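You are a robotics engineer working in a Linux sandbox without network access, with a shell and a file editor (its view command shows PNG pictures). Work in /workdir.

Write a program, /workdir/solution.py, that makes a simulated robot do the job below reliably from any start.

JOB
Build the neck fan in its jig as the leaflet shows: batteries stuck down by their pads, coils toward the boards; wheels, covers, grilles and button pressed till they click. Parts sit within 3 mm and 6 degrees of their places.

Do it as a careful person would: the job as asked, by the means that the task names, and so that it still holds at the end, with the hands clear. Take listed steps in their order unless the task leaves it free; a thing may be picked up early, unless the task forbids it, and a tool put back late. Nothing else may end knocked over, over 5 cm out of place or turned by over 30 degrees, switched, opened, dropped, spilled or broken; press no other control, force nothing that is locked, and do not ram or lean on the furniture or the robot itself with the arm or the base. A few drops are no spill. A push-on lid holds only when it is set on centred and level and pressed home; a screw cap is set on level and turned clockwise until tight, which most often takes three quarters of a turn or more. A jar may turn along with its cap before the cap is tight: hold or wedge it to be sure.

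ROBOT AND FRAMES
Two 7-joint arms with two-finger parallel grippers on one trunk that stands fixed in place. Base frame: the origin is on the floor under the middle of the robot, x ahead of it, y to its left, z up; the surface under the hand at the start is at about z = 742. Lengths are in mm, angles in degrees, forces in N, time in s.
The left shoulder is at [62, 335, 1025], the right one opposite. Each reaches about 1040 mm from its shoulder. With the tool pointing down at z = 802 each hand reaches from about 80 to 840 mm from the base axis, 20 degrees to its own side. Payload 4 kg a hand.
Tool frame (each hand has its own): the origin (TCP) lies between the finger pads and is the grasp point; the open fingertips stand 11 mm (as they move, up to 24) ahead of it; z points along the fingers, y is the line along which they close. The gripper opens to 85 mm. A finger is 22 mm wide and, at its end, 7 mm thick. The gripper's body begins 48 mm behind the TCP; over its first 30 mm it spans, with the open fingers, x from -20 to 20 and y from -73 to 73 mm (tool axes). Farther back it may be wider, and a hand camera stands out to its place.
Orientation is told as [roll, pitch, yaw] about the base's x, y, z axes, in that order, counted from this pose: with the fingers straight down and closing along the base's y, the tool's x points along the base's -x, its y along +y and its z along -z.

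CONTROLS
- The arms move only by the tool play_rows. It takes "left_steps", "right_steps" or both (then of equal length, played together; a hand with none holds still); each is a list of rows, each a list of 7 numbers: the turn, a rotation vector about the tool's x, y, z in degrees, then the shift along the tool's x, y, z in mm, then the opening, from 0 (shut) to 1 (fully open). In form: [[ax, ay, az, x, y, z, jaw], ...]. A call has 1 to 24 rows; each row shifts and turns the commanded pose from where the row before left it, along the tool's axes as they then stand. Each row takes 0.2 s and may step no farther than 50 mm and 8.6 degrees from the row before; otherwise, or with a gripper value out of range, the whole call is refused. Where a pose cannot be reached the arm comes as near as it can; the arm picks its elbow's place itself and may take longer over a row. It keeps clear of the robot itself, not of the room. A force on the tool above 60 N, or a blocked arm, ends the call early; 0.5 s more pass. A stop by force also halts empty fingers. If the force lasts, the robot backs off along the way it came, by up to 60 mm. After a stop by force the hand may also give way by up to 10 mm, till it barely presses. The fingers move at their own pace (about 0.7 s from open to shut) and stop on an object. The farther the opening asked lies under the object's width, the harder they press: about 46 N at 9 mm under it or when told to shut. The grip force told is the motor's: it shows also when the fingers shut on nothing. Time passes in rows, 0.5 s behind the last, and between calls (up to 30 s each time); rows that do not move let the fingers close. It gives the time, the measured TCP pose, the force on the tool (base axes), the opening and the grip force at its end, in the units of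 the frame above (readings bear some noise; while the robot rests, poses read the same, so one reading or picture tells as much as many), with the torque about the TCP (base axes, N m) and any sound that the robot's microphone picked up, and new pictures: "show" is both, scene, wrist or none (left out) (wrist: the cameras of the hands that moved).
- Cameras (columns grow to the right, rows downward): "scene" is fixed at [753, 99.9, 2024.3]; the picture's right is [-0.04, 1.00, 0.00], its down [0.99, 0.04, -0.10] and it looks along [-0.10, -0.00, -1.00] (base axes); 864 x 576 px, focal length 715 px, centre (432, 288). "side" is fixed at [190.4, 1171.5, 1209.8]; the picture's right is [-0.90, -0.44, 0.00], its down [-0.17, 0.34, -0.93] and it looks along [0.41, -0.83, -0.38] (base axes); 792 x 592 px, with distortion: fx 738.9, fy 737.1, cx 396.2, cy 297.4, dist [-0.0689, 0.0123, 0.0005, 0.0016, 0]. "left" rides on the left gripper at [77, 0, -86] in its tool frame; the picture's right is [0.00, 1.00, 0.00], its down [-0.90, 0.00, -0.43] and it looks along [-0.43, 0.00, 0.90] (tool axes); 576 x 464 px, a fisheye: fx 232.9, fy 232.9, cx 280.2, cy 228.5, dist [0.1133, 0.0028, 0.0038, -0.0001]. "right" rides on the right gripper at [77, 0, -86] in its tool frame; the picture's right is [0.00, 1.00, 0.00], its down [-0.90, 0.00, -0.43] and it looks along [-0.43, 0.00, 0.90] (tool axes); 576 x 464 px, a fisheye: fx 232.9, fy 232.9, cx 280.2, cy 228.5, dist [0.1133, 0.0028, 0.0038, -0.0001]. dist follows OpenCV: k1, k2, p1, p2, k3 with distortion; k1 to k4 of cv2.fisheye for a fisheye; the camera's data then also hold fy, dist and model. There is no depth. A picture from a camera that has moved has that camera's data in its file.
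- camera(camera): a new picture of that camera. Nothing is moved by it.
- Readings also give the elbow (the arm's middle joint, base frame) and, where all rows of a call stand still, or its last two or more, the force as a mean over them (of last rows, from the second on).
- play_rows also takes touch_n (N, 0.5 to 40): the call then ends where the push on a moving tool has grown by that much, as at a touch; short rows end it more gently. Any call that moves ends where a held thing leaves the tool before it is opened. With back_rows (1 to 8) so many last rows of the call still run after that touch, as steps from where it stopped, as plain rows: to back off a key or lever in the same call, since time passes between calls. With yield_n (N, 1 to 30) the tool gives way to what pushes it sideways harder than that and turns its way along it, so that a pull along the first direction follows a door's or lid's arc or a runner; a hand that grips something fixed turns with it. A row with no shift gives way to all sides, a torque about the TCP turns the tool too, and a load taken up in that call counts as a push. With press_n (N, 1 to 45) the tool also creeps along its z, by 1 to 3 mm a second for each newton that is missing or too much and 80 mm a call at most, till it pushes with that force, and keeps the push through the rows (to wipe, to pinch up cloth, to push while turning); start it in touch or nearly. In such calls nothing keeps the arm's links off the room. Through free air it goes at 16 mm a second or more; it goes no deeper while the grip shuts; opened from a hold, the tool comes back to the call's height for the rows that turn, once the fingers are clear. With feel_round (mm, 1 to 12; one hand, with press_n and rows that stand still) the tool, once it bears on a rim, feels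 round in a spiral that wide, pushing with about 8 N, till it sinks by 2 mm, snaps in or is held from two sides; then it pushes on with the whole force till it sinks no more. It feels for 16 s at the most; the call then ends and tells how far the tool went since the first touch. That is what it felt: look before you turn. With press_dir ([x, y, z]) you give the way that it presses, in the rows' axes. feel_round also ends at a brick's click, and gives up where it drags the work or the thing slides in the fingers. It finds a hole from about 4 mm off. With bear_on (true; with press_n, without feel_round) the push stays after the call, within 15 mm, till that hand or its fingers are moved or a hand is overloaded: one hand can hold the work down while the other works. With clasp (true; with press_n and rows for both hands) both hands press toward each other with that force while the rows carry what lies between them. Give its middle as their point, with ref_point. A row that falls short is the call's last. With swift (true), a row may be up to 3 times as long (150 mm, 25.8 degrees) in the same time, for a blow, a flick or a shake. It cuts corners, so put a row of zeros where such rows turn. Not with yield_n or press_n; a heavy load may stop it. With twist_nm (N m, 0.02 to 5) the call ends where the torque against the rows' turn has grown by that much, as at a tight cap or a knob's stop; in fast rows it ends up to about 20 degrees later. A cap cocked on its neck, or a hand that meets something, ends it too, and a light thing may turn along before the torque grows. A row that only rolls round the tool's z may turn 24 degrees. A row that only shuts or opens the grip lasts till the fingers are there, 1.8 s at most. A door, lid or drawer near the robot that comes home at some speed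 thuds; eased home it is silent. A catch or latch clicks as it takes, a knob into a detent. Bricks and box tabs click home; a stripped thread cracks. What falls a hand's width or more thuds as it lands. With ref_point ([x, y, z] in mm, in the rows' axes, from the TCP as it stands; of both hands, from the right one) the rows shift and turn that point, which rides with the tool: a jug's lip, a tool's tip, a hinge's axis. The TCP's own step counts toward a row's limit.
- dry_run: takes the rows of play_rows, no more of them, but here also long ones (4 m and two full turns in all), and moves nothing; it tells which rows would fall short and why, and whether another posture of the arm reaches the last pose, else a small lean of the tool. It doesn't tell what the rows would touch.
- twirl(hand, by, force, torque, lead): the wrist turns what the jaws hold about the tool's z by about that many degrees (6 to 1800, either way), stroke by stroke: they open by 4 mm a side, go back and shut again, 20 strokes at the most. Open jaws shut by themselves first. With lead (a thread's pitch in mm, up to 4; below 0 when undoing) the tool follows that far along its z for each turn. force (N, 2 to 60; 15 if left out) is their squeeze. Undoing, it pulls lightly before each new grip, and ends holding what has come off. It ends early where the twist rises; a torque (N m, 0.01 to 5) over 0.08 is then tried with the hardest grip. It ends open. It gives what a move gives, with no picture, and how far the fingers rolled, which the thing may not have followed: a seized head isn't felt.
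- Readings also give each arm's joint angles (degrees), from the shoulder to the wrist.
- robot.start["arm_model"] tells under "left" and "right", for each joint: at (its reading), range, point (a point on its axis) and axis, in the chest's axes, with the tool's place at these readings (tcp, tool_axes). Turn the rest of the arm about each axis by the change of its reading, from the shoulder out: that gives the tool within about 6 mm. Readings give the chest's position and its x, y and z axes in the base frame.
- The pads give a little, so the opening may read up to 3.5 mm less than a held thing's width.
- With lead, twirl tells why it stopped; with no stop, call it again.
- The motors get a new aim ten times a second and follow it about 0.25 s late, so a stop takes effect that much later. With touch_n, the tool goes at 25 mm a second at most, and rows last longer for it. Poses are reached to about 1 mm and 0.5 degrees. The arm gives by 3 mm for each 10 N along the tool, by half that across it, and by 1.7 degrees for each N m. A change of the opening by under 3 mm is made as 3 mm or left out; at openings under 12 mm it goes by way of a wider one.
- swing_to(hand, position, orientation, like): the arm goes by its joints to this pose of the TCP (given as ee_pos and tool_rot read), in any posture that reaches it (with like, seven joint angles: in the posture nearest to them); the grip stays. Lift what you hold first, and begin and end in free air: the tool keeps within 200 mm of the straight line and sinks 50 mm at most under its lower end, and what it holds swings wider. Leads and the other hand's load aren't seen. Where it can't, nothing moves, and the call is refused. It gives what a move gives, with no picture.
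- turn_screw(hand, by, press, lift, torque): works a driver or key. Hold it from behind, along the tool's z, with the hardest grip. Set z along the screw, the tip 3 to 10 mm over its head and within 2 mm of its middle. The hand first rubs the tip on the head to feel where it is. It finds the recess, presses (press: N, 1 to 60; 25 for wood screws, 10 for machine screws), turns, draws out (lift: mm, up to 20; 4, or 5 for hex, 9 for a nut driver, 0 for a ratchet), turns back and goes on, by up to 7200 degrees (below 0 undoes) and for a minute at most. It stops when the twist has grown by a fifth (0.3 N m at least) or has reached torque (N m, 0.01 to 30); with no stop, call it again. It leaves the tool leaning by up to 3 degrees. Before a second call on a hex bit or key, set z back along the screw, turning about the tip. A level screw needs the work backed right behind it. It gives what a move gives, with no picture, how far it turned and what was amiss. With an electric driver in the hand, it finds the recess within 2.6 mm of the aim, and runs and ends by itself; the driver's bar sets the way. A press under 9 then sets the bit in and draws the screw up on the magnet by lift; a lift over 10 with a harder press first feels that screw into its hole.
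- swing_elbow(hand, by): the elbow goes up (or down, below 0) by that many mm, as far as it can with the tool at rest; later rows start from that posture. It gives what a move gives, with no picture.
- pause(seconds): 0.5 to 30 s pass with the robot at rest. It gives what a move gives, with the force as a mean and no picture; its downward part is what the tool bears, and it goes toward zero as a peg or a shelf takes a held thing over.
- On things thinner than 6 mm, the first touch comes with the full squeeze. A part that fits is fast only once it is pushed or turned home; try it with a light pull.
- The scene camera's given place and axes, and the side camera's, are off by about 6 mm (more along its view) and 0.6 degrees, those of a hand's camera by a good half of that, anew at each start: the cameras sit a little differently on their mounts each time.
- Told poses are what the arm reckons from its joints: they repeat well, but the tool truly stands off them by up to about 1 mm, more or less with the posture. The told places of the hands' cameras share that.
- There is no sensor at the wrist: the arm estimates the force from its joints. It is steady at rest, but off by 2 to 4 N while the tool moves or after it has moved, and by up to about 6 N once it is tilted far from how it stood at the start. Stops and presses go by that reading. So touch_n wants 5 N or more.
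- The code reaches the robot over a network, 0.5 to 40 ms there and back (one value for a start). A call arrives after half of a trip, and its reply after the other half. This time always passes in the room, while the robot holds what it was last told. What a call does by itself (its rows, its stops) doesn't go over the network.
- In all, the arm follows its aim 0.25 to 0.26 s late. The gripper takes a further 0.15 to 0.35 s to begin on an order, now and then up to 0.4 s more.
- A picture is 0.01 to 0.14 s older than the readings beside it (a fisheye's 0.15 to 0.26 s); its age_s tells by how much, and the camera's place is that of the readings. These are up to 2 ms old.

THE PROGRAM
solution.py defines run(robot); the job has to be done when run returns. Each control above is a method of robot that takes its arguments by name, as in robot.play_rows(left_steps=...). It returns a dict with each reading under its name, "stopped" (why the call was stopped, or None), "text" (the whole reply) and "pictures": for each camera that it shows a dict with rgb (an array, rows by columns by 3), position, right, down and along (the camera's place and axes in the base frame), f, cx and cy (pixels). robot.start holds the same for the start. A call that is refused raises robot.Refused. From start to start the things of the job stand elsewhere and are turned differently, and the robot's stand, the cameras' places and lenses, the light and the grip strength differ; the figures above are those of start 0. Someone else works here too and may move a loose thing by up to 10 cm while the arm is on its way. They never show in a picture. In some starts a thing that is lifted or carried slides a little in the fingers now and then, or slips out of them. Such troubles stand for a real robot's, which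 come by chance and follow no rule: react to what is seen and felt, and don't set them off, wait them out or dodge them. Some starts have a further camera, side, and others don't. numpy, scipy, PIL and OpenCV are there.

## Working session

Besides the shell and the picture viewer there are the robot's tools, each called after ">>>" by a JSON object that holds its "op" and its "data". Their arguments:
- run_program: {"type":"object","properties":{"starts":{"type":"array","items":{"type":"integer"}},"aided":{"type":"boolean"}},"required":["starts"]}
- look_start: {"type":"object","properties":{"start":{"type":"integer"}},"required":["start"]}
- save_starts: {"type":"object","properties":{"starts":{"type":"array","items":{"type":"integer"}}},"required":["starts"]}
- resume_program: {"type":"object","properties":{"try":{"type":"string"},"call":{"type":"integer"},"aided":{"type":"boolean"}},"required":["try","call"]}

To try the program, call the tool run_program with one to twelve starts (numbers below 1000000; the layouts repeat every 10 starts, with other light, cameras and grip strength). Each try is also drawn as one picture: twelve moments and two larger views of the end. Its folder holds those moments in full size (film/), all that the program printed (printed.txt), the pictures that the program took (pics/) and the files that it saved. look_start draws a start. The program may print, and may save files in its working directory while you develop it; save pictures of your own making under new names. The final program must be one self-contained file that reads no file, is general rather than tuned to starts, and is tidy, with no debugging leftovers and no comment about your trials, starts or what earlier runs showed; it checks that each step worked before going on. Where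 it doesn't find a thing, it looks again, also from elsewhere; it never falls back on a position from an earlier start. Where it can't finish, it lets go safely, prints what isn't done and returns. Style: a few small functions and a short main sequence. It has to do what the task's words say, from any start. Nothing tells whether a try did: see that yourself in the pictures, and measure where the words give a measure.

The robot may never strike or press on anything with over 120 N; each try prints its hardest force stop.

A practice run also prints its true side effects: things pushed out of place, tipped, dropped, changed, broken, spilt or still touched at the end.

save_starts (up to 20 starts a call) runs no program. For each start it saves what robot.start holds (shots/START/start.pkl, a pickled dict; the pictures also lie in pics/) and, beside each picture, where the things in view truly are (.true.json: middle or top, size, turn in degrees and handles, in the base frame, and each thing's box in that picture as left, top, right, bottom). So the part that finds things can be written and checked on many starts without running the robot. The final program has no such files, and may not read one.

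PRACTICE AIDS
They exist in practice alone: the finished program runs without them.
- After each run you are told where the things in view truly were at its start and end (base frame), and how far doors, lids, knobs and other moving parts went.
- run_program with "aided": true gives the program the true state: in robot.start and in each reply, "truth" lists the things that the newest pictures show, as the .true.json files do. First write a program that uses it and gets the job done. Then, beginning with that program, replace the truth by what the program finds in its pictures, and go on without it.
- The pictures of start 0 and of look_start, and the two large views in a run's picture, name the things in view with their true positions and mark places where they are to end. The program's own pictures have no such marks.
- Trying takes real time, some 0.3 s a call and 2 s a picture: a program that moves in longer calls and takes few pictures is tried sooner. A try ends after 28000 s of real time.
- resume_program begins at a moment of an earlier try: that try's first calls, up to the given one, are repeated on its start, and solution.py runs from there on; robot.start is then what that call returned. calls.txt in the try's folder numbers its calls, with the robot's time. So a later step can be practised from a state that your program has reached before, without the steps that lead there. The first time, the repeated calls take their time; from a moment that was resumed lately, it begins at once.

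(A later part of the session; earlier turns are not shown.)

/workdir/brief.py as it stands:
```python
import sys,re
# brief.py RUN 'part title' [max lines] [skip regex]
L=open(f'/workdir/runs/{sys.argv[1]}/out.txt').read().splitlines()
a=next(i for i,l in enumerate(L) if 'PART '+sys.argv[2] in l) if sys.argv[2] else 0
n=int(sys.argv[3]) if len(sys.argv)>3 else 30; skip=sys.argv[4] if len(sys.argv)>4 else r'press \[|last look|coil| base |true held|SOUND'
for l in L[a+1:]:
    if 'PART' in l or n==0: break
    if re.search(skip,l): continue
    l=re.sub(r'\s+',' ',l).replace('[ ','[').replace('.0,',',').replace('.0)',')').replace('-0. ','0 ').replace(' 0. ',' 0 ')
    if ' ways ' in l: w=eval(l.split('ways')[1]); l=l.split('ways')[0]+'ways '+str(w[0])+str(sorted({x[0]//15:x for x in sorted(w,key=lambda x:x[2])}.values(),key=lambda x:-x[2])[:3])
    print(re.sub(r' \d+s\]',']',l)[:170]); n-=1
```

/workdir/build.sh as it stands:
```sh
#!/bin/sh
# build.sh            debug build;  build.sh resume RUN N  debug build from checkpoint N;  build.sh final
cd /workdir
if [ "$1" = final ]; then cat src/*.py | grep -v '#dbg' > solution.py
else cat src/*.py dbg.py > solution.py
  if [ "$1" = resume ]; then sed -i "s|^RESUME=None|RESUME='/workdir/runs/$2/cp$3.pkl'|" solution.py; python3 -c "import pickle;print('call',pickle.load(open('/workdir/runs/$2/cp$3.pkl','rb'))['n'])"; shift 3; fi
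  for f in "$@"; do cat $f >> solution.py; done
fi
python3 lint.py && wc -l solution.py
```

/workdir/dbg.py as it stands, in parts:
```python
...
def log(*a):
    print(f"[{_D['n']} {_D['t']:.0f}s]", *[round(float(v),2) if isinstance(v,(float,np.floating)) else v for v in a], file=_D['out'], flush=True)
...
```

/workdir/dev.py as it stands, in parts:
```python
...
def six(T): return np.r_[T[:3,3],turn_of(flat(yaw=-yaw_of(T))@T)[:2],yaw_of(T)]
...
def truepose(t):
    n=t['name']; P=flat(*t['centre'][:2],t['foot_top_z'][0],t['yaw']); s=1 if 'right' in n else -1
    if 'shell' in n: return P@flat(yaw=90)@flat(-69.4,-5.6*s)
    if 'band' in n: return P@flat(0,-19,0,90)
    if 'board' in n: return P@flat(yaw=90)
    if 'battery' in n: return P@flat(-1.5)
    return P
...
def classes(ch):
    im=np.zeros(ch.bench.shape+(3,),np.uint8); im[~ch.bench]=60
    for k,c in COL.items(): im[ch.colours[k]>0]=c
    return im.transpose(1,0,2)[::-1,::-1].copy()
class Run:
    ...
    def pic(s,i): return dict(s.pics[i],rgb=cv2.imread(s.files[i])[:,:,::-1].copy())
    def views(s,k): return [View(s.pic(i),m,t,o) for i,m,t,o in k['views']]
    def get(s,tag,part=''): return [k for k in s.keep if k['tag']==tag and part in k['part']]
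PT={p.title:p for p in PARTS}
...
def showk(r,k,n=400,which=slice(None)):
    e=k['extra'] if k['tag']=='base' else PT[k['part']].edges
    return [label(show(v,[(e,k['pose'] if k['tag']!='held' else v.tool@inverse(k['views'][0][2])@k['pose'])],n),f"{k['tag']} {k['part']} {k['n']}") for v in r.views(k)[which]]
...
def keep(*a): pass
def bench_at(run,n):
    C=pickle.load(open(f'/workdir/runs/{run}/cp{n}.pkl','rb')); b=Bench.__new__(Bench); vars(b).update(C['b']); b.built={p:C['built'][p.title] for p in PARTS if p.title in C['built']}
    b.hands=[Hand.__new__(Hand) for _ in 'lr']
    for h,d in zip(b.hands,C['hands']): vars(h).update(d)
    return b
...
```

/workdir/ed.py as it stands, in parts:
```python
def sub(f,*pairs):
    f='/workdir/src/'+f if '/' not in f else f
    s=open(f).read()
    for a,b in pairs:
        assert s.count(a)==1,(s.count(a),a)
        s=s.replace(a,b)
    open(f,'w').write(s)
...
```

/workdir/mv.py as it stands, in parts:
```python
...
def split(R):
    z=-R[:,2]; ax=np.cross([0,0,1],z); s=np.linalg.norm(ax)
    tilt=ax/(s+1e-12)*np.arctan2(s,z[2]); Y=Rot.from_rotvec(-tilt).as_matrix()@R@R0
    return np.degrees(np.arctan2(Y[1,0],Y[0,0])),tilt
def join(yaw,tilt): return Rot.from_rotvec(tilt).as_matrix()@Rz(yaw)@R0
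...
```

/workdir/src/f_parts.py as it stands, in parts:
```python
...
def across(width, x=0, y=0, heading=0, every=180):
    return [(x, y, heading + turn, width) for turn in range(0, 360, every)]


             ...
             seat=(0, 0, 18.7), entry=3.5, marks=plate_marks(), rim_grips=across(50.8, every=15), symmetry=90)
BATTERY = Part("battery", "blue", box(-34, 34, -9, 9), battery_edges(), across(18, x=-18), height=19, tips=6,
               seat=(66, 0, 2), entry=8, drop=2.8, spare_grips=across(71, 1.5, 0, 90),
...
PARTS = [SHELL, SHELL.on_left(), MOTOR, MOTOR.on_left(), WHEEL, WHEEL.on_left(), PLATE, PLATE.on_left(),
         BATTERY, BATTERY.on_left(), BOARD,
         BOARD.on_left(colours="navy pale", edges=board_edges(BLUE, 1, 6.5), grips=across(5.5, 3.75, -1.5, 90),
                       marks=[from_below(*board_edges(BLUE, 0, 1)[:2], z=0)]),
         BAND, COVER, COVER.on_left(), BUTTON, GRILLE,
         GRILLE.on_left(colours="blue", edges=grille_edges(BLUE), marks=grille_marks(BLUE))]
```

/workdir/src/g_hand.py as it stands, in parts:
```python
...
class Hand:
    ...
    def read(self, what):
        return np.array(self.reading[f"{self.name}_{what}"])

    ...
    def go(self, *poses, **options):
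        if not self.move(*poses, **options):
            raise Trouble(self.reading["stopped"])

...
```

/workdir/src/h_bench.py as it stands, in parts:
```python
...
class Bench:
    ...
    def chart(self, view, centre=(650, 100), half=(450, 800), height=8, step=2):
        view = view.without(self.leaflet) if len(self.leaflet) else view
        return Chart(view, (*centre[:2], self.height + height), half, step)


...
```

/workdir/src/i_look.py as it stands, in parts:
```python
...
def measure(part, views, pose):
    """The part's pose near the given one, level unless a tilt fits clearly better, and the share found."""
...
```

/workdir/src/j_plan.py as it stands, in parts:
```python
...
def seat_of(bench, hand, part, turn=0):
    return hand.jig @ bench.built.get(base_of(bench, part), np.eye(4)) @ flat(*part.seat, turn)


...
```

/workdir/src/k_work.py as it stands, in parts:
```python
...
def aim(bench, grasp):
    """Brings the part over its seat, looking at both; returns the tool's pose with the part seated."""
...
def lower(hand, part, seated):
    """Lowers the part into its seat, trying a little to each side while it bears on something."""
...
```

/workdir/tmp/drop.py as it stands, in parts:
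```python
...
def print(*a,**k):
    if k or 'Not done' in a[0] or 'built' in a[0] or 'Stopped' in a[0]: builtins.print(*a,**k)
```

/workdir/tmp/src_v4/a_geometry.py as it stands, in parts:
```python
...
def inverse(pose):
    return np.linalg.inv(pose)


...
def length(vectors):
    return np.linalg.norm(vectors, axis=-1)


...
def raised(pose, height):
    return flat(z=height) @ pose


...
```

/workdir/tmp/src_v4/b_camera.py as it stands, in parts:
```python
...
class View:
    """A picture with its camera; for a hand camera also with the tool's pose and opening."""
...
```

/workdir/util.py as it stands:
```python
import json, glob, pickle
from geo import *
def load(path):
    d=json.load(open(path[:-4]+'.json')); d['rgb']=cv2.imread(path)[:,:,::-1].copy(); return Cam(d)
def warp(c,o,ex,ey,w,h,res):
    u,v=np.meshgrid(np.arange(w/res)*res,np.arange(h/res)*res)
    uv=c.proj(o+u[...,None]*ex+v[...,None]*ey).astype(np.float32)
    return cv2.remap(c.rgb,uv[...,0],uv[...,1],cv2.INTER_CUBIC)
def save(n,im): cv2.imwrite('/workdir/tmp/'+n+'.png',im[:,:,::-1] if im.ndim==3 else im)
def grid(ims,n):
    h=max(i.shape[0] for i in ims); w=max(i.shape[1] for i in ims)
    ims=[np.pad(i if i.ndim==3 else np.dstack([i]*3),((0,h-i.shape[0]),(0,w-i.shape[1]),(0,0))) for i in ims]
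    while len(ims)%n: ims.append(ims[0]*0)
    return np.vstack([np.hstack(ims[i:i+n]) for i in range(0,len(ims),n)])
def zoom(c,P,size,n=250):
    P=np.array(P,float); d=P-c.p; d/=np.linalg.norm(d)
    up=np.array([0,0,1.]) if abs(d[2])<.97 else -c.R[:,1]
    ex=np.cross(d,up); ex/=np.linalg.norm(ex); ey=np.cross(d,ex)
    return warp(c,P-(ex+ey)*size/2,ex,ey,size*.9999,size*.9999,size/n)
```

View /workdir/tmp/a.png

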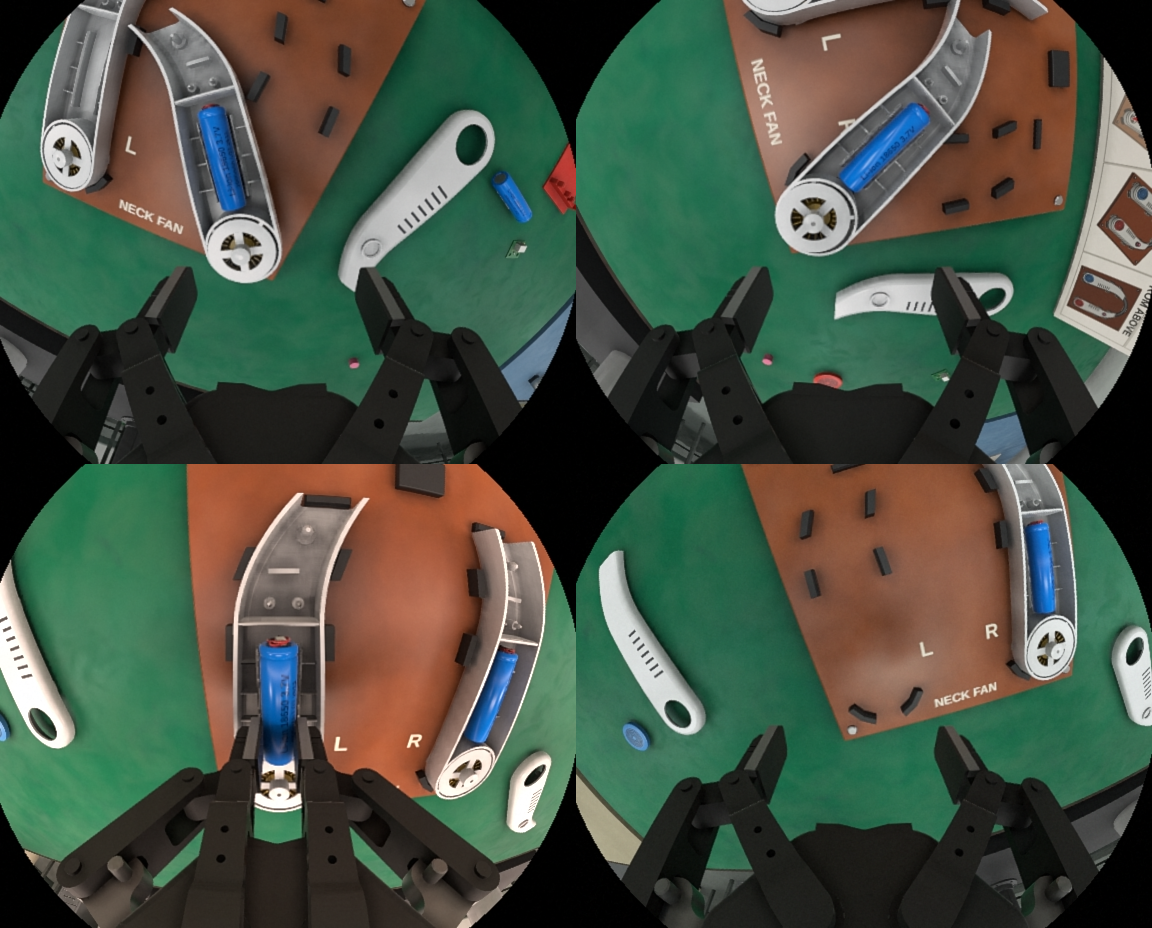

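```bash
cd /workdir && python3 - <<'EOF'
import glob,re,numpy as np
for f in sorted(glob.glob('runs/0[123]*/out.txt')):
    L=open(f).read().splitlines(); out=[]
    for i,l in enumerate(L):
        if 'CHECK' in l and 'battery' in l:
            v=[float(x) for x in re.search(r'battery \[(.*?)\]',l).group(1).split()]
            out.append(f"{l.split('CHECK')[1].split()[0][0]}({v[0]:.1f},{v[1]:.1f},{v[2]:.1f},y{v[5]:.0f})")
    if out: print(f.split('/')[1],' '.join(out[:8]))
EOF
grep -n "def pod_outline" -A14 src/c_shapes.py
```

```text
012_start10 r(4.1,-0.2,0.5,y0)
013_start10 r(-2.3,-0.0,0.8,y1) r(-2.3,-0.0,0.6,y1) r(-2.3,0.0,0.6,y1)
014_start10 r(-0.9,-0.0,0.8,y-0) r(-0.9,-0.0,0.6,y-0)
017_start10 r(-2.8,0.0,-0.4,y0) r(-2.8,0.0,-0.3,y0) r(-2.7,-0.0,-0.8,y0)
018_start10 r(-2.2,0.5,-0.5,y0) r(-2.2,0.5,-0.4,y0) l(-0.8,-0.4,-0.5,y-0) l(-0.8,-0.4,-0.5,y-0)
019_start10 r(0.2,0.5,-0.4,y0) r(0.2,0.5,-0.5,y0) l(-1.1,0.5,-0.5,y-0) l(-1.1,0.5,-0.6,y-0)
021_start11 r(-0.6,0.6,-0.4,y0) r(-0.6,0.7,-0.7,y0) l(-1.5,0.1,-0.7,y-0) l(-1.4,0.0,-0.6,y-0)
021_start13 r(0.1,-0.0,-0.5,y0) r(0.2,0.0,-0.6,y0) l(-0.5,0.2,-0.5,y-0) l(-0.5,0.2,-0.6,y-0)
021_start14 r(-0.2,-0.4,-0.5,y-0) r(-0.2,-0.4,-0.6,y-0) l(-0.0,0.3,-0.5,y0) l(-0.0,0.3,-0.6,y0)
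021_start18 r(-0.7,0.3,-0.5,y0) r(-0.7,0.3,-0.6,y0) l(0.0,-0.2,-0.5,y0) l(0.1,-0.2,-0.7,y0)
021_start5 r(-0.4,-0.2,-0.2,y-0) r(-0.4,-0.2,-0.5,y-0) l(-0.9,-1.6,-0.4,y-0) l(-1.2,-1.6,-0.3,y0)
024_start11 l(-1.7,-10.8,5.7,y0) l(-1.7,-9.6,4.4,y0) l(-1.7,-10.5,5.8,y0) l(-1.8,-10.2,5.3,y0) l(-1.6,-10.8,5.6,y0) l(-1.8,-10.5,5.8,y0) l(-1.8,-10.6,5.8,y0)
024_start14 r(-0.3,-0.2,-0.3,y0) r(-0.3,-0.2,-0.4,y0) l(-0.3,-0.5,-0.4,y0) l(-0.3,-0.5,-0.1,y0)
025_start20 r(-0.2,0.3,-0.2,y-1) r(-0.2,0.3,-0.2,y-1) l(-0.0,0.6,-0.2,y-0) l(-0.0,0.6,-0.2,y-0)
025_start21 r(-0.1,-0.3,-0.5,y1) r(-0.1,-0.3,-0.4,y1) l(1.3,-0.3,-0.5,y-1) l(1.2,-0.3,-0.2,y-1)
025_start22 r(-1.0,0.1,-0.2,y-0) r(-1.1,0.1,-0.1,y-0) l(-0.2,-0.0,-0.3,y-1) l(-0.2,-0.0,-0.2,y-1)
025_start23 r(-0.3,-0.3,-0.3,y0) r(-0.2,-0.3,-0.5,y0) l(-0.9,-0.0,-0.1,y-0) l(-0.9,-0.1,-0.4,y-0)
026_start10 r(-1.9,-0.2,-0.4,y-1) r(-1.9,-0.2,-0.1,y-1)
028_start24 r(-0.6,1.4,-0.1,y-0) r(-0.4,1.5,-0.1,y-0) l(-1.8,1.0,0.2,y0) l(-1.8,1.0,-0.0,y0)
028_start26 r(-0.1,1.4,-0.6,y-0) r(-0.1,1.4,-0.6,y-0) l(3.1,-0.7,-0.6,y1) l(-0.0,-0.2,-0.5,y-1) l(-0.0,-0.2,-0.6,y-1)
028_start30 r(-2.7,0.7,-0.2,y-0) r(-2.7,0.7,-0.1,y-0) l(-0.1,1.4,-0.2,y0) l(-0.1,1.5,-0.3,y0)
029_start27 r(-1.1,-0.6,-0.4,y1) r(-1.0,-0.6,-0.3,y1) l(-0.2,0.5,-0.2,y-0) l(-0.2,0.5,-0.4,y-0)
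029_start28 r(-2.9,0.7,-0.1,y0) r(-2.9,0.7,-0.2,y0) r(-2.9,0.7,0.1,y0) r(-2.9,0.7,-0.1,y0) r(-2.9,0.7,-0.3,y0) r(-2.9,0.7,0.2,y0)
029_start29 r(-0.4,0.3,-0.1,y0) r(-0.3,0.3,-0.4,y0) l(-0.1,-1.6,-0.0,y0)
029_start35 r(-1.6,0.2,-0.3,y0) r(-1.6,0.2,-0.3,y0) l(-0.9,0.0,-0.4,y-1) l(-0.9,0.0,-0.4,y-1)
031_start31 r(-0.1,0.4,-0.6,y1) r(-0.1,0.4,-0.3,y1) l(-0.0,0.1,-0.3,y0) l(-0.0,0.1,-0.4,y0)
031_start32 r(-0.9,0.4,-0.2,y0) r(-0.8,0.4,-0.3,y0)
031_start33 r(-7.8,-2.8,5.2,y-0) r(-0.3,0.5,-0.3,y2) r(-0.3,0.7,-0.3,y2) l(-0.2,0.1,-0.5,y0) l(-0.3,0.1,-0.3,y0)
031_start38 r(-1.2,0.2,-0.2,y-0) r(-1.2,0.2,-0.4,y-0) l(-1.1,-0.1,-0.2,y-0) l(-1.1,-0.1,-0.3,y-0)
40:def pod_outline(inset=0):
41-    """The outline that the right shell and the right cover share, open at the neck."""
42-    x = np.linspace(2, 167, 56)
43-    middle = 0.0066 * np.maximum(x - 106.8, 0) ** 2
44-    half = np.interp(x, [0, 20, 40, 60, 100, 120, 167.5], [28.45, 27.7, 26.85, 25.55, 22.4, 20.75, 15.9])
45-    half -= inset * np.hypot(1, np.gradient(middle, x))
46-    return np.vstack([np.c_[x, middle + half][::-1], ring(28.45 - inset, 0, 0, 90, 270), np.c_[x, middle - half]])
47-
48-
49-def shell_edges():
50-    inside = pod_outline(2.15)[::-1]
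51-    return [edge(pod_outline(), 22, LIGHT, step=3), edge(inside[:48], 22, LIGHT, step=3),
52-            edge(inside[-48:], 22, LIGHT, step=3), edge(ring(26.4)[::-1], 21.8, LIGHT, step=2),
53-            edge(ring(28.45, 0, 0, -45, 45), 21.5, LIGHT, step=2), edge([(108.7, -17), (108.7, 17)], 21, LIGHT, step=2),
54-            edge([(107.1, 17), (107.1, -17)], 21, LIGHT, step=2)]
```

```bash
cd /workdir && python3 - <<'EOF'
from dev import *
import os
for d in sorted(glob.glob('runs/02[5-9]*')+glob.glob('runs/03*')):
    if not os.path.exists(d+'/keep.pkl'): continue
    try: r=Run(d[5:])
    except Exception as e: continue
    for i,k in enumerate(r.keep):
        if k['tag']=='held' and 'battery' in k['part'] and i+2<len(r.keep) and r.keep[i+1]['tag']=='base':
            b=r.keep[i+1]; s=r.keep[i+2]
            def rel(k,P):
                T=r.pics[k['views'][0][0]]['truth']
                if not T: return None
                B=[truepose(t) for t in T if 'battery' in t['name']]; S=[truepose(t) for t in T if 'bare shell' in t['name']]
                if not B or not S: return None
                B=min(B,key=lambda p:length((p-P)[:3,3])); S=min(S,key=lambda p:length((p-b['pose'])[:3,3]))
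                return six(inverse(S)@B)
            t=rel(k,k['pose']); a=rel(s,k['pose'])
            if t is None or a is None: continue
            e=six(inverse(b['pose'])@k['pose']); nom=six(inverse(b['pose'])@k['views'][0][2]@k['extra'])
            tool=inverse(b['pose'])@k['views'][0][2]
            print(d[5:],k['part'][0],'true-est',(t-e)[[0,1,2]],'true-nom',(t-nom)[[0,1,2]],'after',(a[:3]-(66,0,2)),'toolx',tool[:3,0])
EOF
```

```text
025_start20 r true-est [-0.26  0.1  -0.66] true-nom [-0.16 -0.56 -0.65] after [0.38 0.76 0.  ] toolx [0.99 0.   0.14]
025_start20 l true-est [-0.68 -0.41 -0.27] true-nom [-0.69 -0.56 -0.27] after [-0.46  0.68  0.  ] toolx [ 1.    0.01 -0.  ]
025_start21 r true-est [-0.44 -0.19 -0.06] true-nom [-0.64 -0.46 -0.06] after [-0.31 -0.35  0.  ] toolx [ 1. -0. -0.]
025_start21 l true-est [-0.35  0.14  0.03] true-nom [-0.32  0.04  0.03] after [ 1.08 -0.54  0.  ] toolx [1. 0. 0.]
025_start22 r true-est [-0.7  -1.02  0.11] true-nom [-0.63 -1.26  0.11] after [-0.78 -0.55  0.  ] toolx [1.   0.   0.01]
025_start22 l true-est [-0.18  0.03  0.39] true-nom [ 0.35 -0.38  0.45] after [-0.41  0.31  0.  ] toolx [0.99 0.   0.14]
025_start23 r true-est [-0.37 -0.63  0.47] true-nom [-0.11 -0.99  0.47] after [-0.41 -0.31  0.  ] toolx [ 1. -0. -0.]
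025_start23 l true-est [-1.79  1.05 -2.58] true-nom [-0.42  0.39 -2.59] after [-0.78  0.55  0.  ] toolx [1.   0.01 0.  ]
026_start10 r true-est [ 0.34  0.07 -0.54] true-nom [ 0.26 -0.25 -0.52] after [-0.72 -0.13  0.  ] toolx [0.99 0.   0.14]
026_start10 l true-est [ 0.27 -0.6  -0.8 ] true-nom [ 0.23 -0.32 -0.79] after [2.53 0.37 2.  ] toolx [1.   0.01 0.  ]
028_start24 r true-est [-0.14 -0.79  0.26] true-nom [-0.14 -1.35  0.26] after [0.11 1.5  0.  ] toolx [ 1. -0.  0.]
028_start24 l true-est [ 0.27 -0.18  1.1 ] true-nom [ 0.32 -0.73  1.1 ] after [-1.46  1.23  0.  ] toolx [ 1.  0. -0.]
028_start26 r true-est [-0.58  0.03  0.1 ] true-nom [-0.65 -0.15  0.1 ] after [-0.24  1.67  0.  ] toolx [ 1. -0. -0.]
028_start26 l true-est [0.15 0.5  0.52] true-nom [0.12 0.26 0.52] after [ 3.07 -0.64  0.  ] toolx [ 1. -0. -0.]
028_start26 l true-est [ 0.67  0.39 -0.28] true-nom [ 0.62  0.2  -0.28] after [0.11 0.49 0.  ] toolx [ 1. -0. -0.]
028_start30 r true-est [-0.69 -0.63  1.04] true-nom [-0.69 -0.84  0.99] after [-2.71  0.05  0.  ] toolx [0.99 0.   0.14]
028_start30 l true-est [-0.04  0.06  0.21] true-nom [-0.09  0.1   0.22] after [0.64 1.57 0.  ] toolx [ 1.    0.01 -0.  ]
029_start27 r true-est [ 0.39 -0.84 -0.01] true-nom [ 0.33 -0.77 -0.01] after [-0.31 -0.33  0.  ] toolx [ 1.  0. -0.]
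029_start27 l true-est [ 0.09 -0.05  0.96] true-nom [0.06 0.13 0.96] after [0.01 0.43 0.  ] toolx [ 1.    0.   -0.01]
029_start28 r true-est [-1.31 -0.06  0.28] true-nom [-1.33 -0.45  0.28] after [-2.6   1.05  0.  ] toolx [ 1. -0. -0.]
029_start29 r true-est [ 0.53 -0.72  0.43] true-nom [ 0.45 -1.    0.43] after [ 0.38 -0.29  0.  ] toolx [1.   0.   0.01]
029_start29 l true-est [-0.12 -0.71 -3.31] true-nom [-0.14 -0.12 -3.31] after [ 0.17 -2.44  0.  ] toolx [1.   0.01 0.  ]
029_start35 r true-est [-0.04  0.21  0.46] true-nom [0.02 0.11 0.46] after [ 146.69 -149.87  -14.  ] toolx [ 1.  0. -0.]
029_start35 r true-est [-0.98  0.36  0.07] true-nom [-1.01  0.42  0.06] after [-1.1  0.6  0. ] toolx [ 1. -0. -0.]
029_start35 l true-est [-0.23  0.31  0.69] true-nom [-0.19  0.12  0.69] after [-0.1   0.43  0.  ] toolx [1.   0.01 0.  ]
031_start31 r true-est [ 0.49 -0.15  0.82] true-nom [-0.45 -0.62  0.54] after [ 0.59 -0.34  0.  ] toolx [ 1. -0.  0.]
031_start31 l true-est [ 0.2  -0.32  0.09] true-nom [-1.12 -0.7  -0.28] after [0.11 0.47 0.  ] toolx [1. 0. 0.]
031_start32 r true-est [ 0.48 -0.33 -4.14] true-nom [-0.58 -0.76 -4.92] after [-0.83  0.45  0.  ] toolx [ 0.99 -0.    0.14]
031_start32 l true-est [0.64 0.37 1.08] true-nom [-0.39  0.04  0.7 ] after [-0.83  0.45  0.  ] toolx [1. 0. 0.]
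031_start33 r true-est [ 1.25 -0.27  1.36] true-nom [ 0.89 -0.59  1.19] after [-0.41 -0.29  4.  ] toolx [ 1.  0. -0.]
031_start33 l true-est [0.28 0.87 0.17] true-nom [0.27 0.6  0.06] after [0.22 0.5  0.  ] toolx [1. 0. 0.]
031_start34 r true-est [0.46 0.55 0.77] true-nom [-0.28  0.44  0.51] after [-0.43 -0.02  3.  ] toolx [1. 0. 0.]
031_start38 r true-est [ 0.06 -0.33  0.23] true-nom [-0.8  -0.71  0.12] after [-0.62 -0.2   0.  ] toolx [ 1. -0.  0.]
031_start38 l true-est [ 1.27 -0.31  1.38] true-nom [ 0.35 -0.62  1.17] after [-0.56 -0.29  0.  ] toolx [ 1.  0. -0.]
```

```bash
cd /workdir && python3 - <<'EOF'
from ed import *
sub('f_parts.py',("across(18, x=-18)","across(18, x=-24)"))
EOF
cat > tmp/x1.py <<'EOF'
def set_in(bench, grasp):
    h=grasp.hand
    lower(h, grasp.part, aim(bench, grasp))
    log('before', h.read('opening'), h.read('grasp_force'), h.read('ft_force'))
    for j in (19.5, 9, 19, 9, 20, 9, 21, 9, 22, 9, 23, 9, 24, 9, 26, 9, 19.5):
        h.go(jaw=j); log('jaw', j, h.read('opening'), h.read('grasp_force'), h.read('ft_force'))
    h.go(raised(h.aim, 30), step=10)
    return seat_of(bench, grasp.hand, grasp.part)
PARTS[:]=PARTS[:10]
EOF
./build.sh resume 012_start10 8 tmp/x1.py
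```

```text
call 478
1444 solution.py
```

>>> {"op": "resume_program", "data": {"try": "012_start10", "call": 478, "aided": true}}

```text
start 10: the program ran to its end; ended at 1132 s after 193 calls; force stops 0; side effects: none; picture: runs/032_start10/film.png
truly, at the start (base frame, mm): left bare shell middle [642.0, 320.0, 756.0], turned -84.0 degrees; blower motor middle [472.0, 174.0, 751.0], turned 168.0 degrees; window plate middle [697.0, 605.0, 749.0], turned -142.0 degrees; padded battery middle [870.0, -160.0, 754.0], turned 140.0 degrees; charging board middle [853.0, 471.0, 749.0], turned -64.0 degrees; right bare shell middle [710.0, -54.0, 756.0], turned -84.0 degrees; blower motor middle [744.0, -303.0, 751.0], turned 34.0 degrees; window plate middle [596.0, -311.0, 749.0], turned 4.0 degrees; padded battery middle [707.0, -377.0, 754.0], turned 131.0 degrees; control board middle [735.0, -243.0, 749.0], turned -55.0 degrees; neck band middle [575.0, 408.0, 751.0], turned -163.0 degrees; blower wheel middle [594.0, 691.0, 751.0], turned -60.0 degrees; left shell cover middle [352.0, 285.0, 752.0], turned -170.0 degrees; blue intake grille middle [712.0, 412.0, 749.0], turned -76.0 degrees; blower wheel middle [958.0, -305.0, 751.0], turned 148.0 degrees; right shell cover middle [699.0, -154.0, 754.0], turned -89.0 degrees
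truly, at the end (base frame, mm): left bare shell middle [648.0, 200.0, 768.0], turned -84.0 degrees; window plate middle [579.0, 198.0, 781.0], turned -174.0 degrees; padded battery middle [645.0, 206.0, 768.0], turned 6.0 degrees; charging board middle [853.0, 471.0, 749.0], turned -64.0 degrees; right bare shell middle [663.0, 62.0, 768.0], turned -84.0 degrees; window plate middle [595.0, 49.0, 781.0], turned 6.0 degrees; padded battery middle [661.0, 56.0, 768.0], turned 6.0 degrees; control board middle [735.0, -243.0, 749.0], turned -55.0 degrees; neck band middle [575.0, 408.0, 751.0], turned -163.0 degrees; blower wheel middle [579.0, 198.0, 769.0], turned -105.0 degrees; left shell cover middle [352.0, 285.0, 752.0], turned -170.0 degrees; blue intake grille middle [712.0, 412.0, 749.0], turned -76.0 degrees; blower wheel middle [595.0, 49.0, 769.0], turned -138.0 degrees; right shell cover middle [699.0, -154.0, 754.0], turned -89.0 degrees; red intake grille middle [497.0, -150.0, 749.0], turned 117.0 degrees; button cap middle [513.0, -24.0, 750.0], turned -143.0 degrees
The neck fan is built.
```

```bash
cd /workdir && grep -v 'press \[' runs/032_start10/out.txt | cut -c1-150
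```

```text
[478 0s] PART right battery
[480 810s]    spots right battery [(0.87, 710.0, -380.0, 745.0), (0.86, 872.0, -162.0, 745.0), (0.17, 892.0, -178.0, 745.0), (0.16, 726.0, -400.0, 745
[489 831s]   seen right battery right [ 708.04 -379.23    0.21   -0.      0.    130.45] 1.0
[489 831s]    coil 33.51 0.76
[489 831s]    pad 0
[489 831s]   grasp right turn 0 pitch 0 cost 1.44 5.3 [ -5.81 667.03 775.47  -0.    -0.   136.25]
[493 840s]   last look [ 0.2  -0.76  0.15 -0.    0.   -0.06] 0.98
[497 846s]     true held padded battery [26.02  0.7  21.28] 0
[498 846s]   grip 18.0 42.9 [-0.58 -0.15  0.51 -0.1   0.4  -0.01] [0.  0.  1.4]
[503 856s]   held [ 0.01  0.31  0.01  0.    0.42 -0.11 -0.01 -0.04] 1.0
[503 856s]   base [-0.14  0.16  0.09  0.   -0.   -0.02] 1.0
[507 859s] before 18.0 42.6 [0.4 1.  2.5]
[508 861s] jaw 19.5 19.2 0.0 [0.1 0.3 2.8]
[509 862s]     true held padded battery [24.91 -0.4  24.24] 0
[509 862s] jaw 9 18.0 36.6 [-0.4  0.7  1.7]
[510 863s] jaw 19 18.4 0.0 [0.3 0.4 1.7]
[511 864s] jaw 9 18.0 33.5 [0.1 0.  1.7]
[512 865s] jaw 20 20.0 0.0 [0.1 0.  1.6]
[513 867s] jaw 9 18.0 37.9 [0.1 0.6 0.9]
[514 868s] jaw 21 20.8 0.1 [0.  0.4 0.7]
[515 869s] jaw 9 18.0 37.7 [0.  0.4 0.8]
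[516 870s] jaw 22 22.0 0.0 [-0.1  0.4  0.7]
[517 872s] jaw 9 18.0 38.3 [0.1 0.5 0.9]
[518 873s] jaw 23 22.4 0.0 [0.  0.4 0.9]
[519 874s] jaw 9 18.0 40.7 [-0.1  0.3  0.8]
[520 876s] jaw 24 23.6 0.0 [-0.1  0.4  0.8]
[521 877s] jaw 9 18.0 39.4 [0.3 0.3 0.9]
[522 878s] jaw 26 25.6 0.0 [0.3 0.4 1. ]
[523 880s] jaw 9 18.0 40.6 [-0.1 -0.6  2.6]
[524 881s] jaw 19.5 20.0 0.1 [1.  1.5 1.4]
[537 907s]   seen right battery left [659.84  55.76  14.    -0.     0.     6.16] 1.0
[537 907s]    coil 33.33 4.62
[537 907s]    pad 0
[537 907s]   base [ 0.53 -0.38  0.09 -0.    0.    0.21] 0.98
[537 907s]   CHECK right battery [-1.36 -0.14 -0.27  0.   -0.   -0.18] rise -0.27 [-18.38 -75.28   2.2    0.    -0.    -0.1 ]
[556 937s]   seen right battery left [659.44  56.09  13.91   0.     0.     6.04] 1.0
[556 937s]    coil 35.94 5.22
[556 937s]    pad 0
[556 937s]   base [-0.34  0.48  0.04 -0.    0.   -0.07] 1.0
[556 937s]   CHECK right battery [-1.38 -0.16 -0.41  0.   -0.   -0.24] rise -0.4 [-18.73 -74.9    2.11   0.    -0.    -0.23]
[556 937s] PART left battery
[559 944s]    spots left battery [(0.87, 872.0, -164.0, 745.0), (0.83, 664.0, 54.0, 745.0), (0.19, 690.0, 56.0, 745.0), (0.18, 632.0, 48.0, 745.0)]
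[569 968s]   seen left battery right [ 870.55 -161.39    0.5    -0.      0.    140.11] 1.0
[569 968s]    coil 37.68 1.1
[569 968s]    pad 0
[569 968s]   grasp right turn None pitch 32 cost 63.67 100.04 [ 11.75 825.41 767.82  19.86 -25.09  38.37]
[576 983s]   last look [-0.27 -0.07  0.   -0.    0.    0.08] 1.0
[581 989s]     true held padded battery [-4.75 -0.35 14.47] 0
[582 990s]   grip 70.8 41.9 [ 0.02  1.12 -1.03  0.21 -0.1  -0.01] [0.  0.3 2.6]
[586 1000s]   set down [472.    68.   745.27  -0.    -0.    74.01] [0.71 0.96 0.7 ] [ 78.9  54.7  31.3  93.6  12.1  29.  -87.8]
[597 1016s]   seen left battery right [473.31  68.23   0.74  -0.     0.    73.8 ] 1.0
[597 1016s]    coil 46.67 2.35
[597 1016s]    pad 0
[597 1016s]   grasp left turn 0 pitch 0 cost 0.19 2.06 [-35.01 496.44 776.    -0.    -0.   108.81]
[609 1041s]   seen left battery left [472.98  69.68   0.94  -0.     0.    73.88] 1.0
[609 1041s]    coil 28.65 0.55
[609 1041s]    pad 0
[613 1049s]   last look [ 0.06 -0.02  0.01 -0.    0.   -0.1 ] 0.98
[617 1054s]     true held padded battery [25.24 -0.48 22.86] 0
[618 1055s]   grip 18.0 43.2 [ 0.01 -0.01 -0.69  0.1  -0.1   0.38] [-1.8 -2.6 -0.6]
[622 1061s]   held [ 0.24 -0.2   0.02  0.    1.34 -0.13 -0.01 -0.08] 0.98
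[622 1061s]   base [ 0.4   0.09 -0.01 -0.    0.   -0.19] 0.95
[624 1063s] before 18.0 42.8 [-1.2 -0.1 -0.7]
[625 1064s] jaw 19.5 18.0 2.2 [-1.6  0.5 -0.3]
[626 1065s]     true held padded battery [24.15  0.25 25.68] 0
[626 1065s] jaw 9 17.6 39.8 [-2.3  0.4 -0.5]
[627 1066s] jaw 19 19.2 0.0 [-1.5 -0.1 -1.1]
[628 1068s] jaw 9 18.0 36.0 [-1.5 -0.1 -1. ]
[629 1069s] jaw 20 20.0 0.1 [-1.6  0.2 -1.1]
[630 1070s] jaw 9 18.0 30.0 [-1.5  0.2 -1.1]
[631 1071s] jaw 21 21.2 0.1 [-1.5  0.2 -1.1]
[632 1072s] jaw 9 18.0 37.4 [-1.5  0.2 -1.1]
[633 1073s] jaw 22 22.0 0.0 [-1.6  0.2 -1.1]
[634 1074s] jaw 9 18.0 30.3 [-1.6  0.1 -1.1]
[635 1075s] jaw 23 22.8 0.1 [-1.7  0.1 -0.6]
[636 1076s] jaw 9 18.0 38.4 [-1.6  0.1 -0.7]
[637 1077s] jaw 24 23.2 0.0 [-1.6  0.1 -0.7]
[638 1079s] jaw 9 18.0 37.4 [-2.   0.3  0.2]
[639 1080s] jaw 26 25.6 0.1 [-1.8  0.2 -1.2]
[640 1082s] jaw 9 18.0 33.2 [-1.8 -0.5 -1.1]
[641 1083s] jaw 19.5 19.6 0.0 [-1.9 -0.2 -1.4]
[651 1097s]   seen left battery left [643.83 205.95  14.2   -0.     0.     5.73] 1.0
[651 1097s]    coil 37.85 5.71
[651 1097s]    pad 0
[651 1097s]   base [-0.05 -0.71  0.09 -0.   -0.    0.39] 0.97
[651 1097s]   CHECK left battery [-1.49  0.34 -0.24  0.    0.01 -0.4 ] rise -0.24 [-17.9   75.75   2.4    0.    -0.    -0.54]
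[670 1126s]   seen left battery left [643.11 205.66  14.14  -0.     0.     5.77] 1.0
[670 1126s]    coil 34.2 5.1
[670 1126s]    pad 0
[670 1126s]   base [-0.76 -0.26 -0.04 -0.    0.    0.05] 0.99
[670 1126s]   CHECK left battery [-1.48  0.34 -0.27  0.    0.01 -0.41] rise -0.27 [-18.65  75.55   2.34   0.    -0.    -0.49]
[671 1132s] END real 211 cpu 14 pics 32
```

```bash
cd /workdir && python3 brief.py 031_start36 'right shell' 16 'lower|SOUND|true held'; python3 - <<EOF
from dev import *
r=Run('031_start36')
ims=[]
for k in r.get('seen','right shell')[:3]:
    ims+=showk(r,k,330)
    for t in ('right shell','left shell','right cover','left cover'):
        print(k['n'],t,round(measure(PT[t],r.views(k),k['pose'])[1],2),end='; ')
    print()
save('a',grid(ims,3))
EOF
```

```text
[72] spots right shell [(0.34, 370, 210, 736), (0.33, 548, 4, 736), (0.18, 350, -194, 736), (0.16, 668, 0, 736)]
[81] spots right shell [(0.56, 375, 214, 736), (0.18, 396, 83, 736), (0.17, 378, 187, 736), (0.17, 388, 135, 736)]
[81] seen right shell left [374.91 213.61 1.04 0 0 -83.15] 0.79
[81] grasp left turn 0 pitch 0 cost 0.24 1.77 [-28.27 365.27 764.18 0 0 -54.88]
[84] last look [-0.4 -1.74 0.01 0 0 -0.32] 0.0
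[84] TROUBLE it is no longer where it was
[93] spots right shell [(0.48, 307, 214, 736), (0.17, 312, 190, 736), (0.17, 323, 134, 736), (0.15, 341, 85, 736)]
[93] seen right shell left [307.53 214.61 0.92 0 0. -77.46] 0.81
[93] grasp left turn 0 pitch 0 cost 0.24 2.48 [-33.35 311.13 764.06 0 0 -44.11]
[96] last look [0.4 -0.15 0.16 0 0. -0.02] 0.79
[101] grip 48.8 27.4 [-0.22 0.69 -0.78 0 -0.1 0.12] [0.4 -0.4 1.3]
[105] held [-0.66 0.37 0 0.01 0.41 -0.24 -0.02 0.02] 0.61
[133] TROUBLE it does not go into its seat
[136] set down [307.53 214.61 736.77 0 0. -77.46] [-0.18 0.11 0.27] [19. 35.1 -19.6 130.7 36. 19.8 8.1]
[147] spots right shell [(0.54, 307, 222, 736), (0.18, 328, 142, 736), (0.17, 312, 197, 736), (0.16, 343, 91, 736)]
[147] seen right shell left [306.41 220.57 0.89 0 0 -77.39] 0.79
81 right shell 0.79; 81 left shell 0.99; 81 right cover 0.31; 81 left cover 0.41; 
93 right shell 0.81; 93 left shell 0.99; 93 right cover 0.29; 93 left cover 0.38; 
147 right shell 0.79; 147 left shell 0.99; 147 right cover 0.31; 147 left cover 0.42; 
```

View /workdir/tmp/a.png

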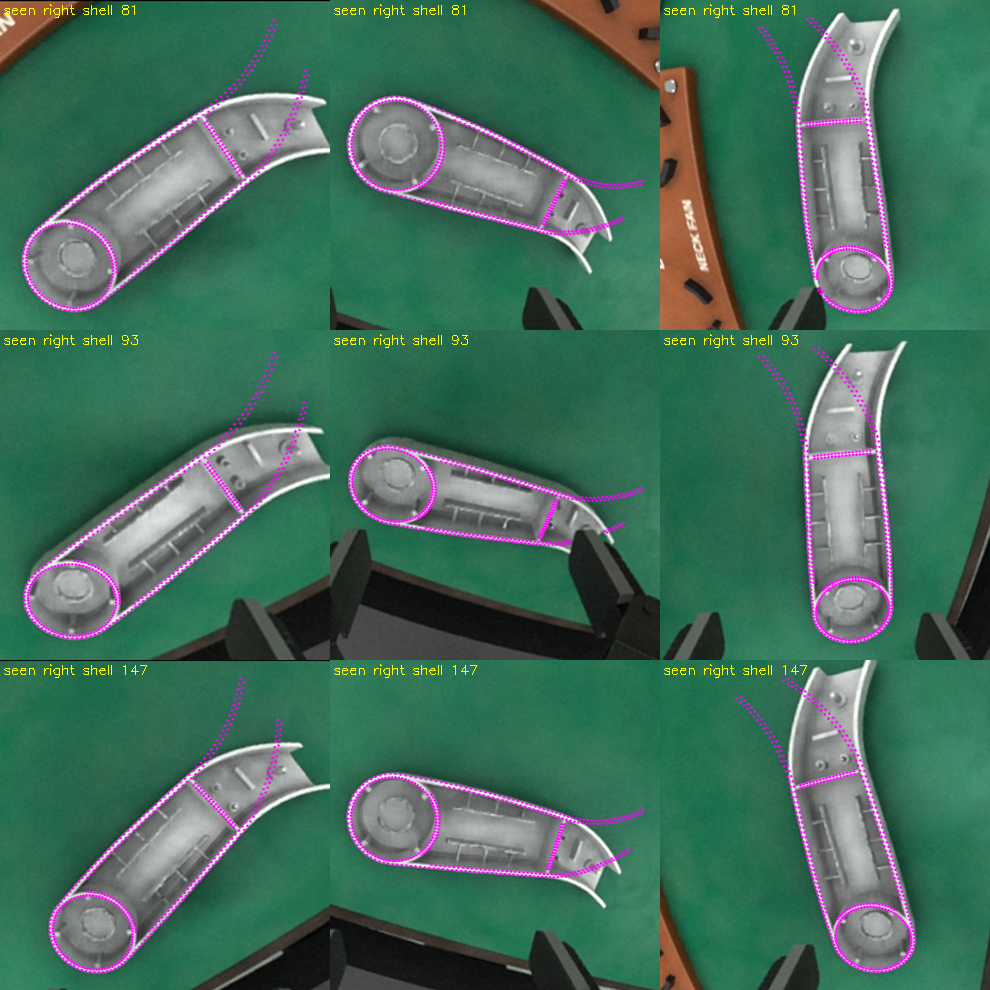

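```bash
cd /workdir && cat src/e_find.py; python3 - <<EOF
from dev import *
r=Run('031_start36'); b=bench_at('031_start36',0)
i=[i for i,p in enumerate(r.pics) if p['n']==72][0]
v=View(r.pic(i),b.scene_mount)
print([(t['name'],t['centre']) for t in r.pics[i]['truth'] if 'shell' in t['name']])
ch=b.chart(v,height=21)
save('a',grid([v.rgb,classes(ch)[::-1,::-1].transpose(1,0,2) if 0 else classes(ch)],1))
EOF
```

```text
# ---------------------------------------------------------------- finding shapes by their colours

def colours_of(rgb):
    hue, strength, value = cv2.split(cv2.cvtColor(rgb.astype(np.float32), cv2.COLOR_RGB2HSV))

    def hues(low, high, least=0.26):
        return ((hue - low) % 360 < high - low) & (strength > least) & (strength * value > 14)

    mat, red = hues(95, 182), hues(-45, 11, 0.12)
    return {"mat": mat, "lime": hues(80, np.median(hue[mat]) - 9 if mat.any() else 140), "jig": hues(5, 30, 0.15),
            "pale": (strength <= 0.26) & (value > 45) & ~red, "blue": hues(192, 222), "navy": hues(212, 270),
            "yellow": hues(28, 70), "red": red}


def stamp(path, size, width=0):
    """A filter that averages over a polygon, or over a stripe of that width round it; all in pixels."""
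    fine = np.zeros((4 * size, 4 * size), np.uint8)
    corners = [np.round(4 * path + 2 * size - 0.5).astype(np.int32)]
    if width:
        cv2.polylines(fine, corners, True, 1, int(8 * width))
    cv2.fillPoly(fine, corners, 0 if width else 1)
    return fine.reshape(size, 4, size, 4).sum(axis=(1, 3)).astype(np.float32) / fine.sum()


class Chart:
    """A picture redrawn as the bench looks from straight above, sorted into colours."""

    def __init__(self, view, centre, half, step):
        x, y = np.meshgrid(np.arange(-half[0], half[0], step), np.arange(-half[1], half[1], step))
        self.view, self.step, self.points = view, step, np.dstack([x, y, 0 * x]) + np.asarray(centre, float)
        self.pixels = view.project(self.points).astype(np.float32)
        colours, seen = colours_of(self.redraw(view.rgb)), view.sees(self.points)
        bench = cv2.morphologyEx(np.uint8(seen & (colours["mat"] | colours["jig"])), cv2.MORPH_OPEN, np.ones((3, 3)))
        bench = cv2.morphologyEx(bench, cv2.MORPH_CLOSE, np.ones((7, 7)))
        outlines = sorted(cv2.findContours(bench, cv2.RETR_EXTERNAL, cv2.CHAIN_APPROX_SIMPLE)[0], key=cv2.contourArea)
        self.bench = seen & (cv2.fillPoly(0 * bench, [cv2.convexHull(o) for o in outlines[-1:]], 1) > 0)
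        self.colours = {name: np.float32(mask & self.bench) for name, mask in colours.items()}

    def redraw(self, image):
        return cv2.remap(image, self.pixels, None, cv2.INTER_LINEAR)

    def share(self, colours, path, width=0):
        """For each point, how much of the polygon laid there, or of a stripe round it, has these colours."""
        size = 2 * int((np.abs(path).max() + width) / self.step) + 3
        mask = sum(self.colours[name] for name in colours.split())
        return cv2.filter2D(mask, -1, stamp(path / self.step, size, width / self.step), borderType=cv2.BORDER_CONSTANT)

    def falls(self, channel):
        """Where a channel falls steeply, for each of 24 directions."""
        along_y, along_x = np.gradient(-self.redraw(self.view.channels[channel]))
        steep = np.hypot(along_x, along_y)
        drops = [along_x * float(x) + along_y * float(y) for x, y in ring(1)[:-1:2]]
        marks = [np.clip(drop / 6 - 0.4, 0, 1) * (drop > 0.87 * steep) for drop in drops]
        return [0.4 * mark + 0.6 * cv2.dilate(mark, np.ones((3, 3))) for mark in marks]

    def contour_share(self, edges, pose, falls):
        """For each point, how much of the contour is seen if the model is moved there from this pose."""
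        points, eye = apply(pose, contour(edges, pose, self.view)[0]), self.view.pose[:3, 3]
        points = eye + (points - eye) * (eye[2] - self.points[0, 0, 2]) / (eye[2] - points[:, 2:])
        cells = np.round((points - pose[:3, 3])[:, :2] / self.step).astype(int)
        ways = np.round((np.degrees(np.arctan2(edges[:, 4], edges[:, 3])) + yaw_of(pose)) / 15).astype(int) % 24
        return sum(np.roll(falls[c][way], -cell, (1, 0)) for c, way, cell in zip(edges[:, 8], ways, cells)) / len(edges)

    def peaks(self, scores, count):
        """The cells with the highest scores, well apart."""
        for _ in range(count):
            cell = np.unravel_index(scores.argmax(), scores.shape)
            yield cell
            scores = scores * (length(self.points - self.points[cell]) > 25)

    def spots(self, shape):
        """The best places for a shape with its middle at the chart's height: (score, pose)."""
        edges = shape.edges[::len(shape.edges) // 80 + 1]
        falls = {channel: self.falls(int(channel)) for channel in set(edges[:, 8])}

        def score(yaw):
            pose = flat(*self.points.mean(axis=(0, 1)), yaw) @ frame(-shape.middle)
            path = shape.outline @ pose[:2, :2].T
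            return (self.contour_share(edges, pose, falls) ** 2 * np.minimum(self.share(shape.colours, path) / 0.7, 1)
                    * (1 - 0.7 * self.share(shape.colours, path, width=6)))

        scores = np.dstack([score(yaw) for yaw in shape.yaws])
        return [(scores[cell].max(), flat(*self.points[cell], shape.yaws[scores[cell].argmax()]) @ flat(z=-shape.middle[2]))
                for cell in self.peaks(scores.max(axis=2), 5)]

    def patches(self, part):
        """For each point, how well it marks the middle of a patch of this part's colour and size."""
        colour = part.colours.split()[0]
        return (cv2.GaussianBlur(self.colours[colour], (0, 0), part.radius / 2 / self.step)
                * np.maximum(1 - 3 * self.share(colour, ring(part.radius + 10), width=3), 0))

[('left bare shell', [377.0, 144.0, 747.0]), ('right bare shell', [618.0, 8.0, 747.0]), ('left shell cover', [389.0, 586.0, 744.0]), ('right shell cover', [396.0, -126.0, 745.0])]
```

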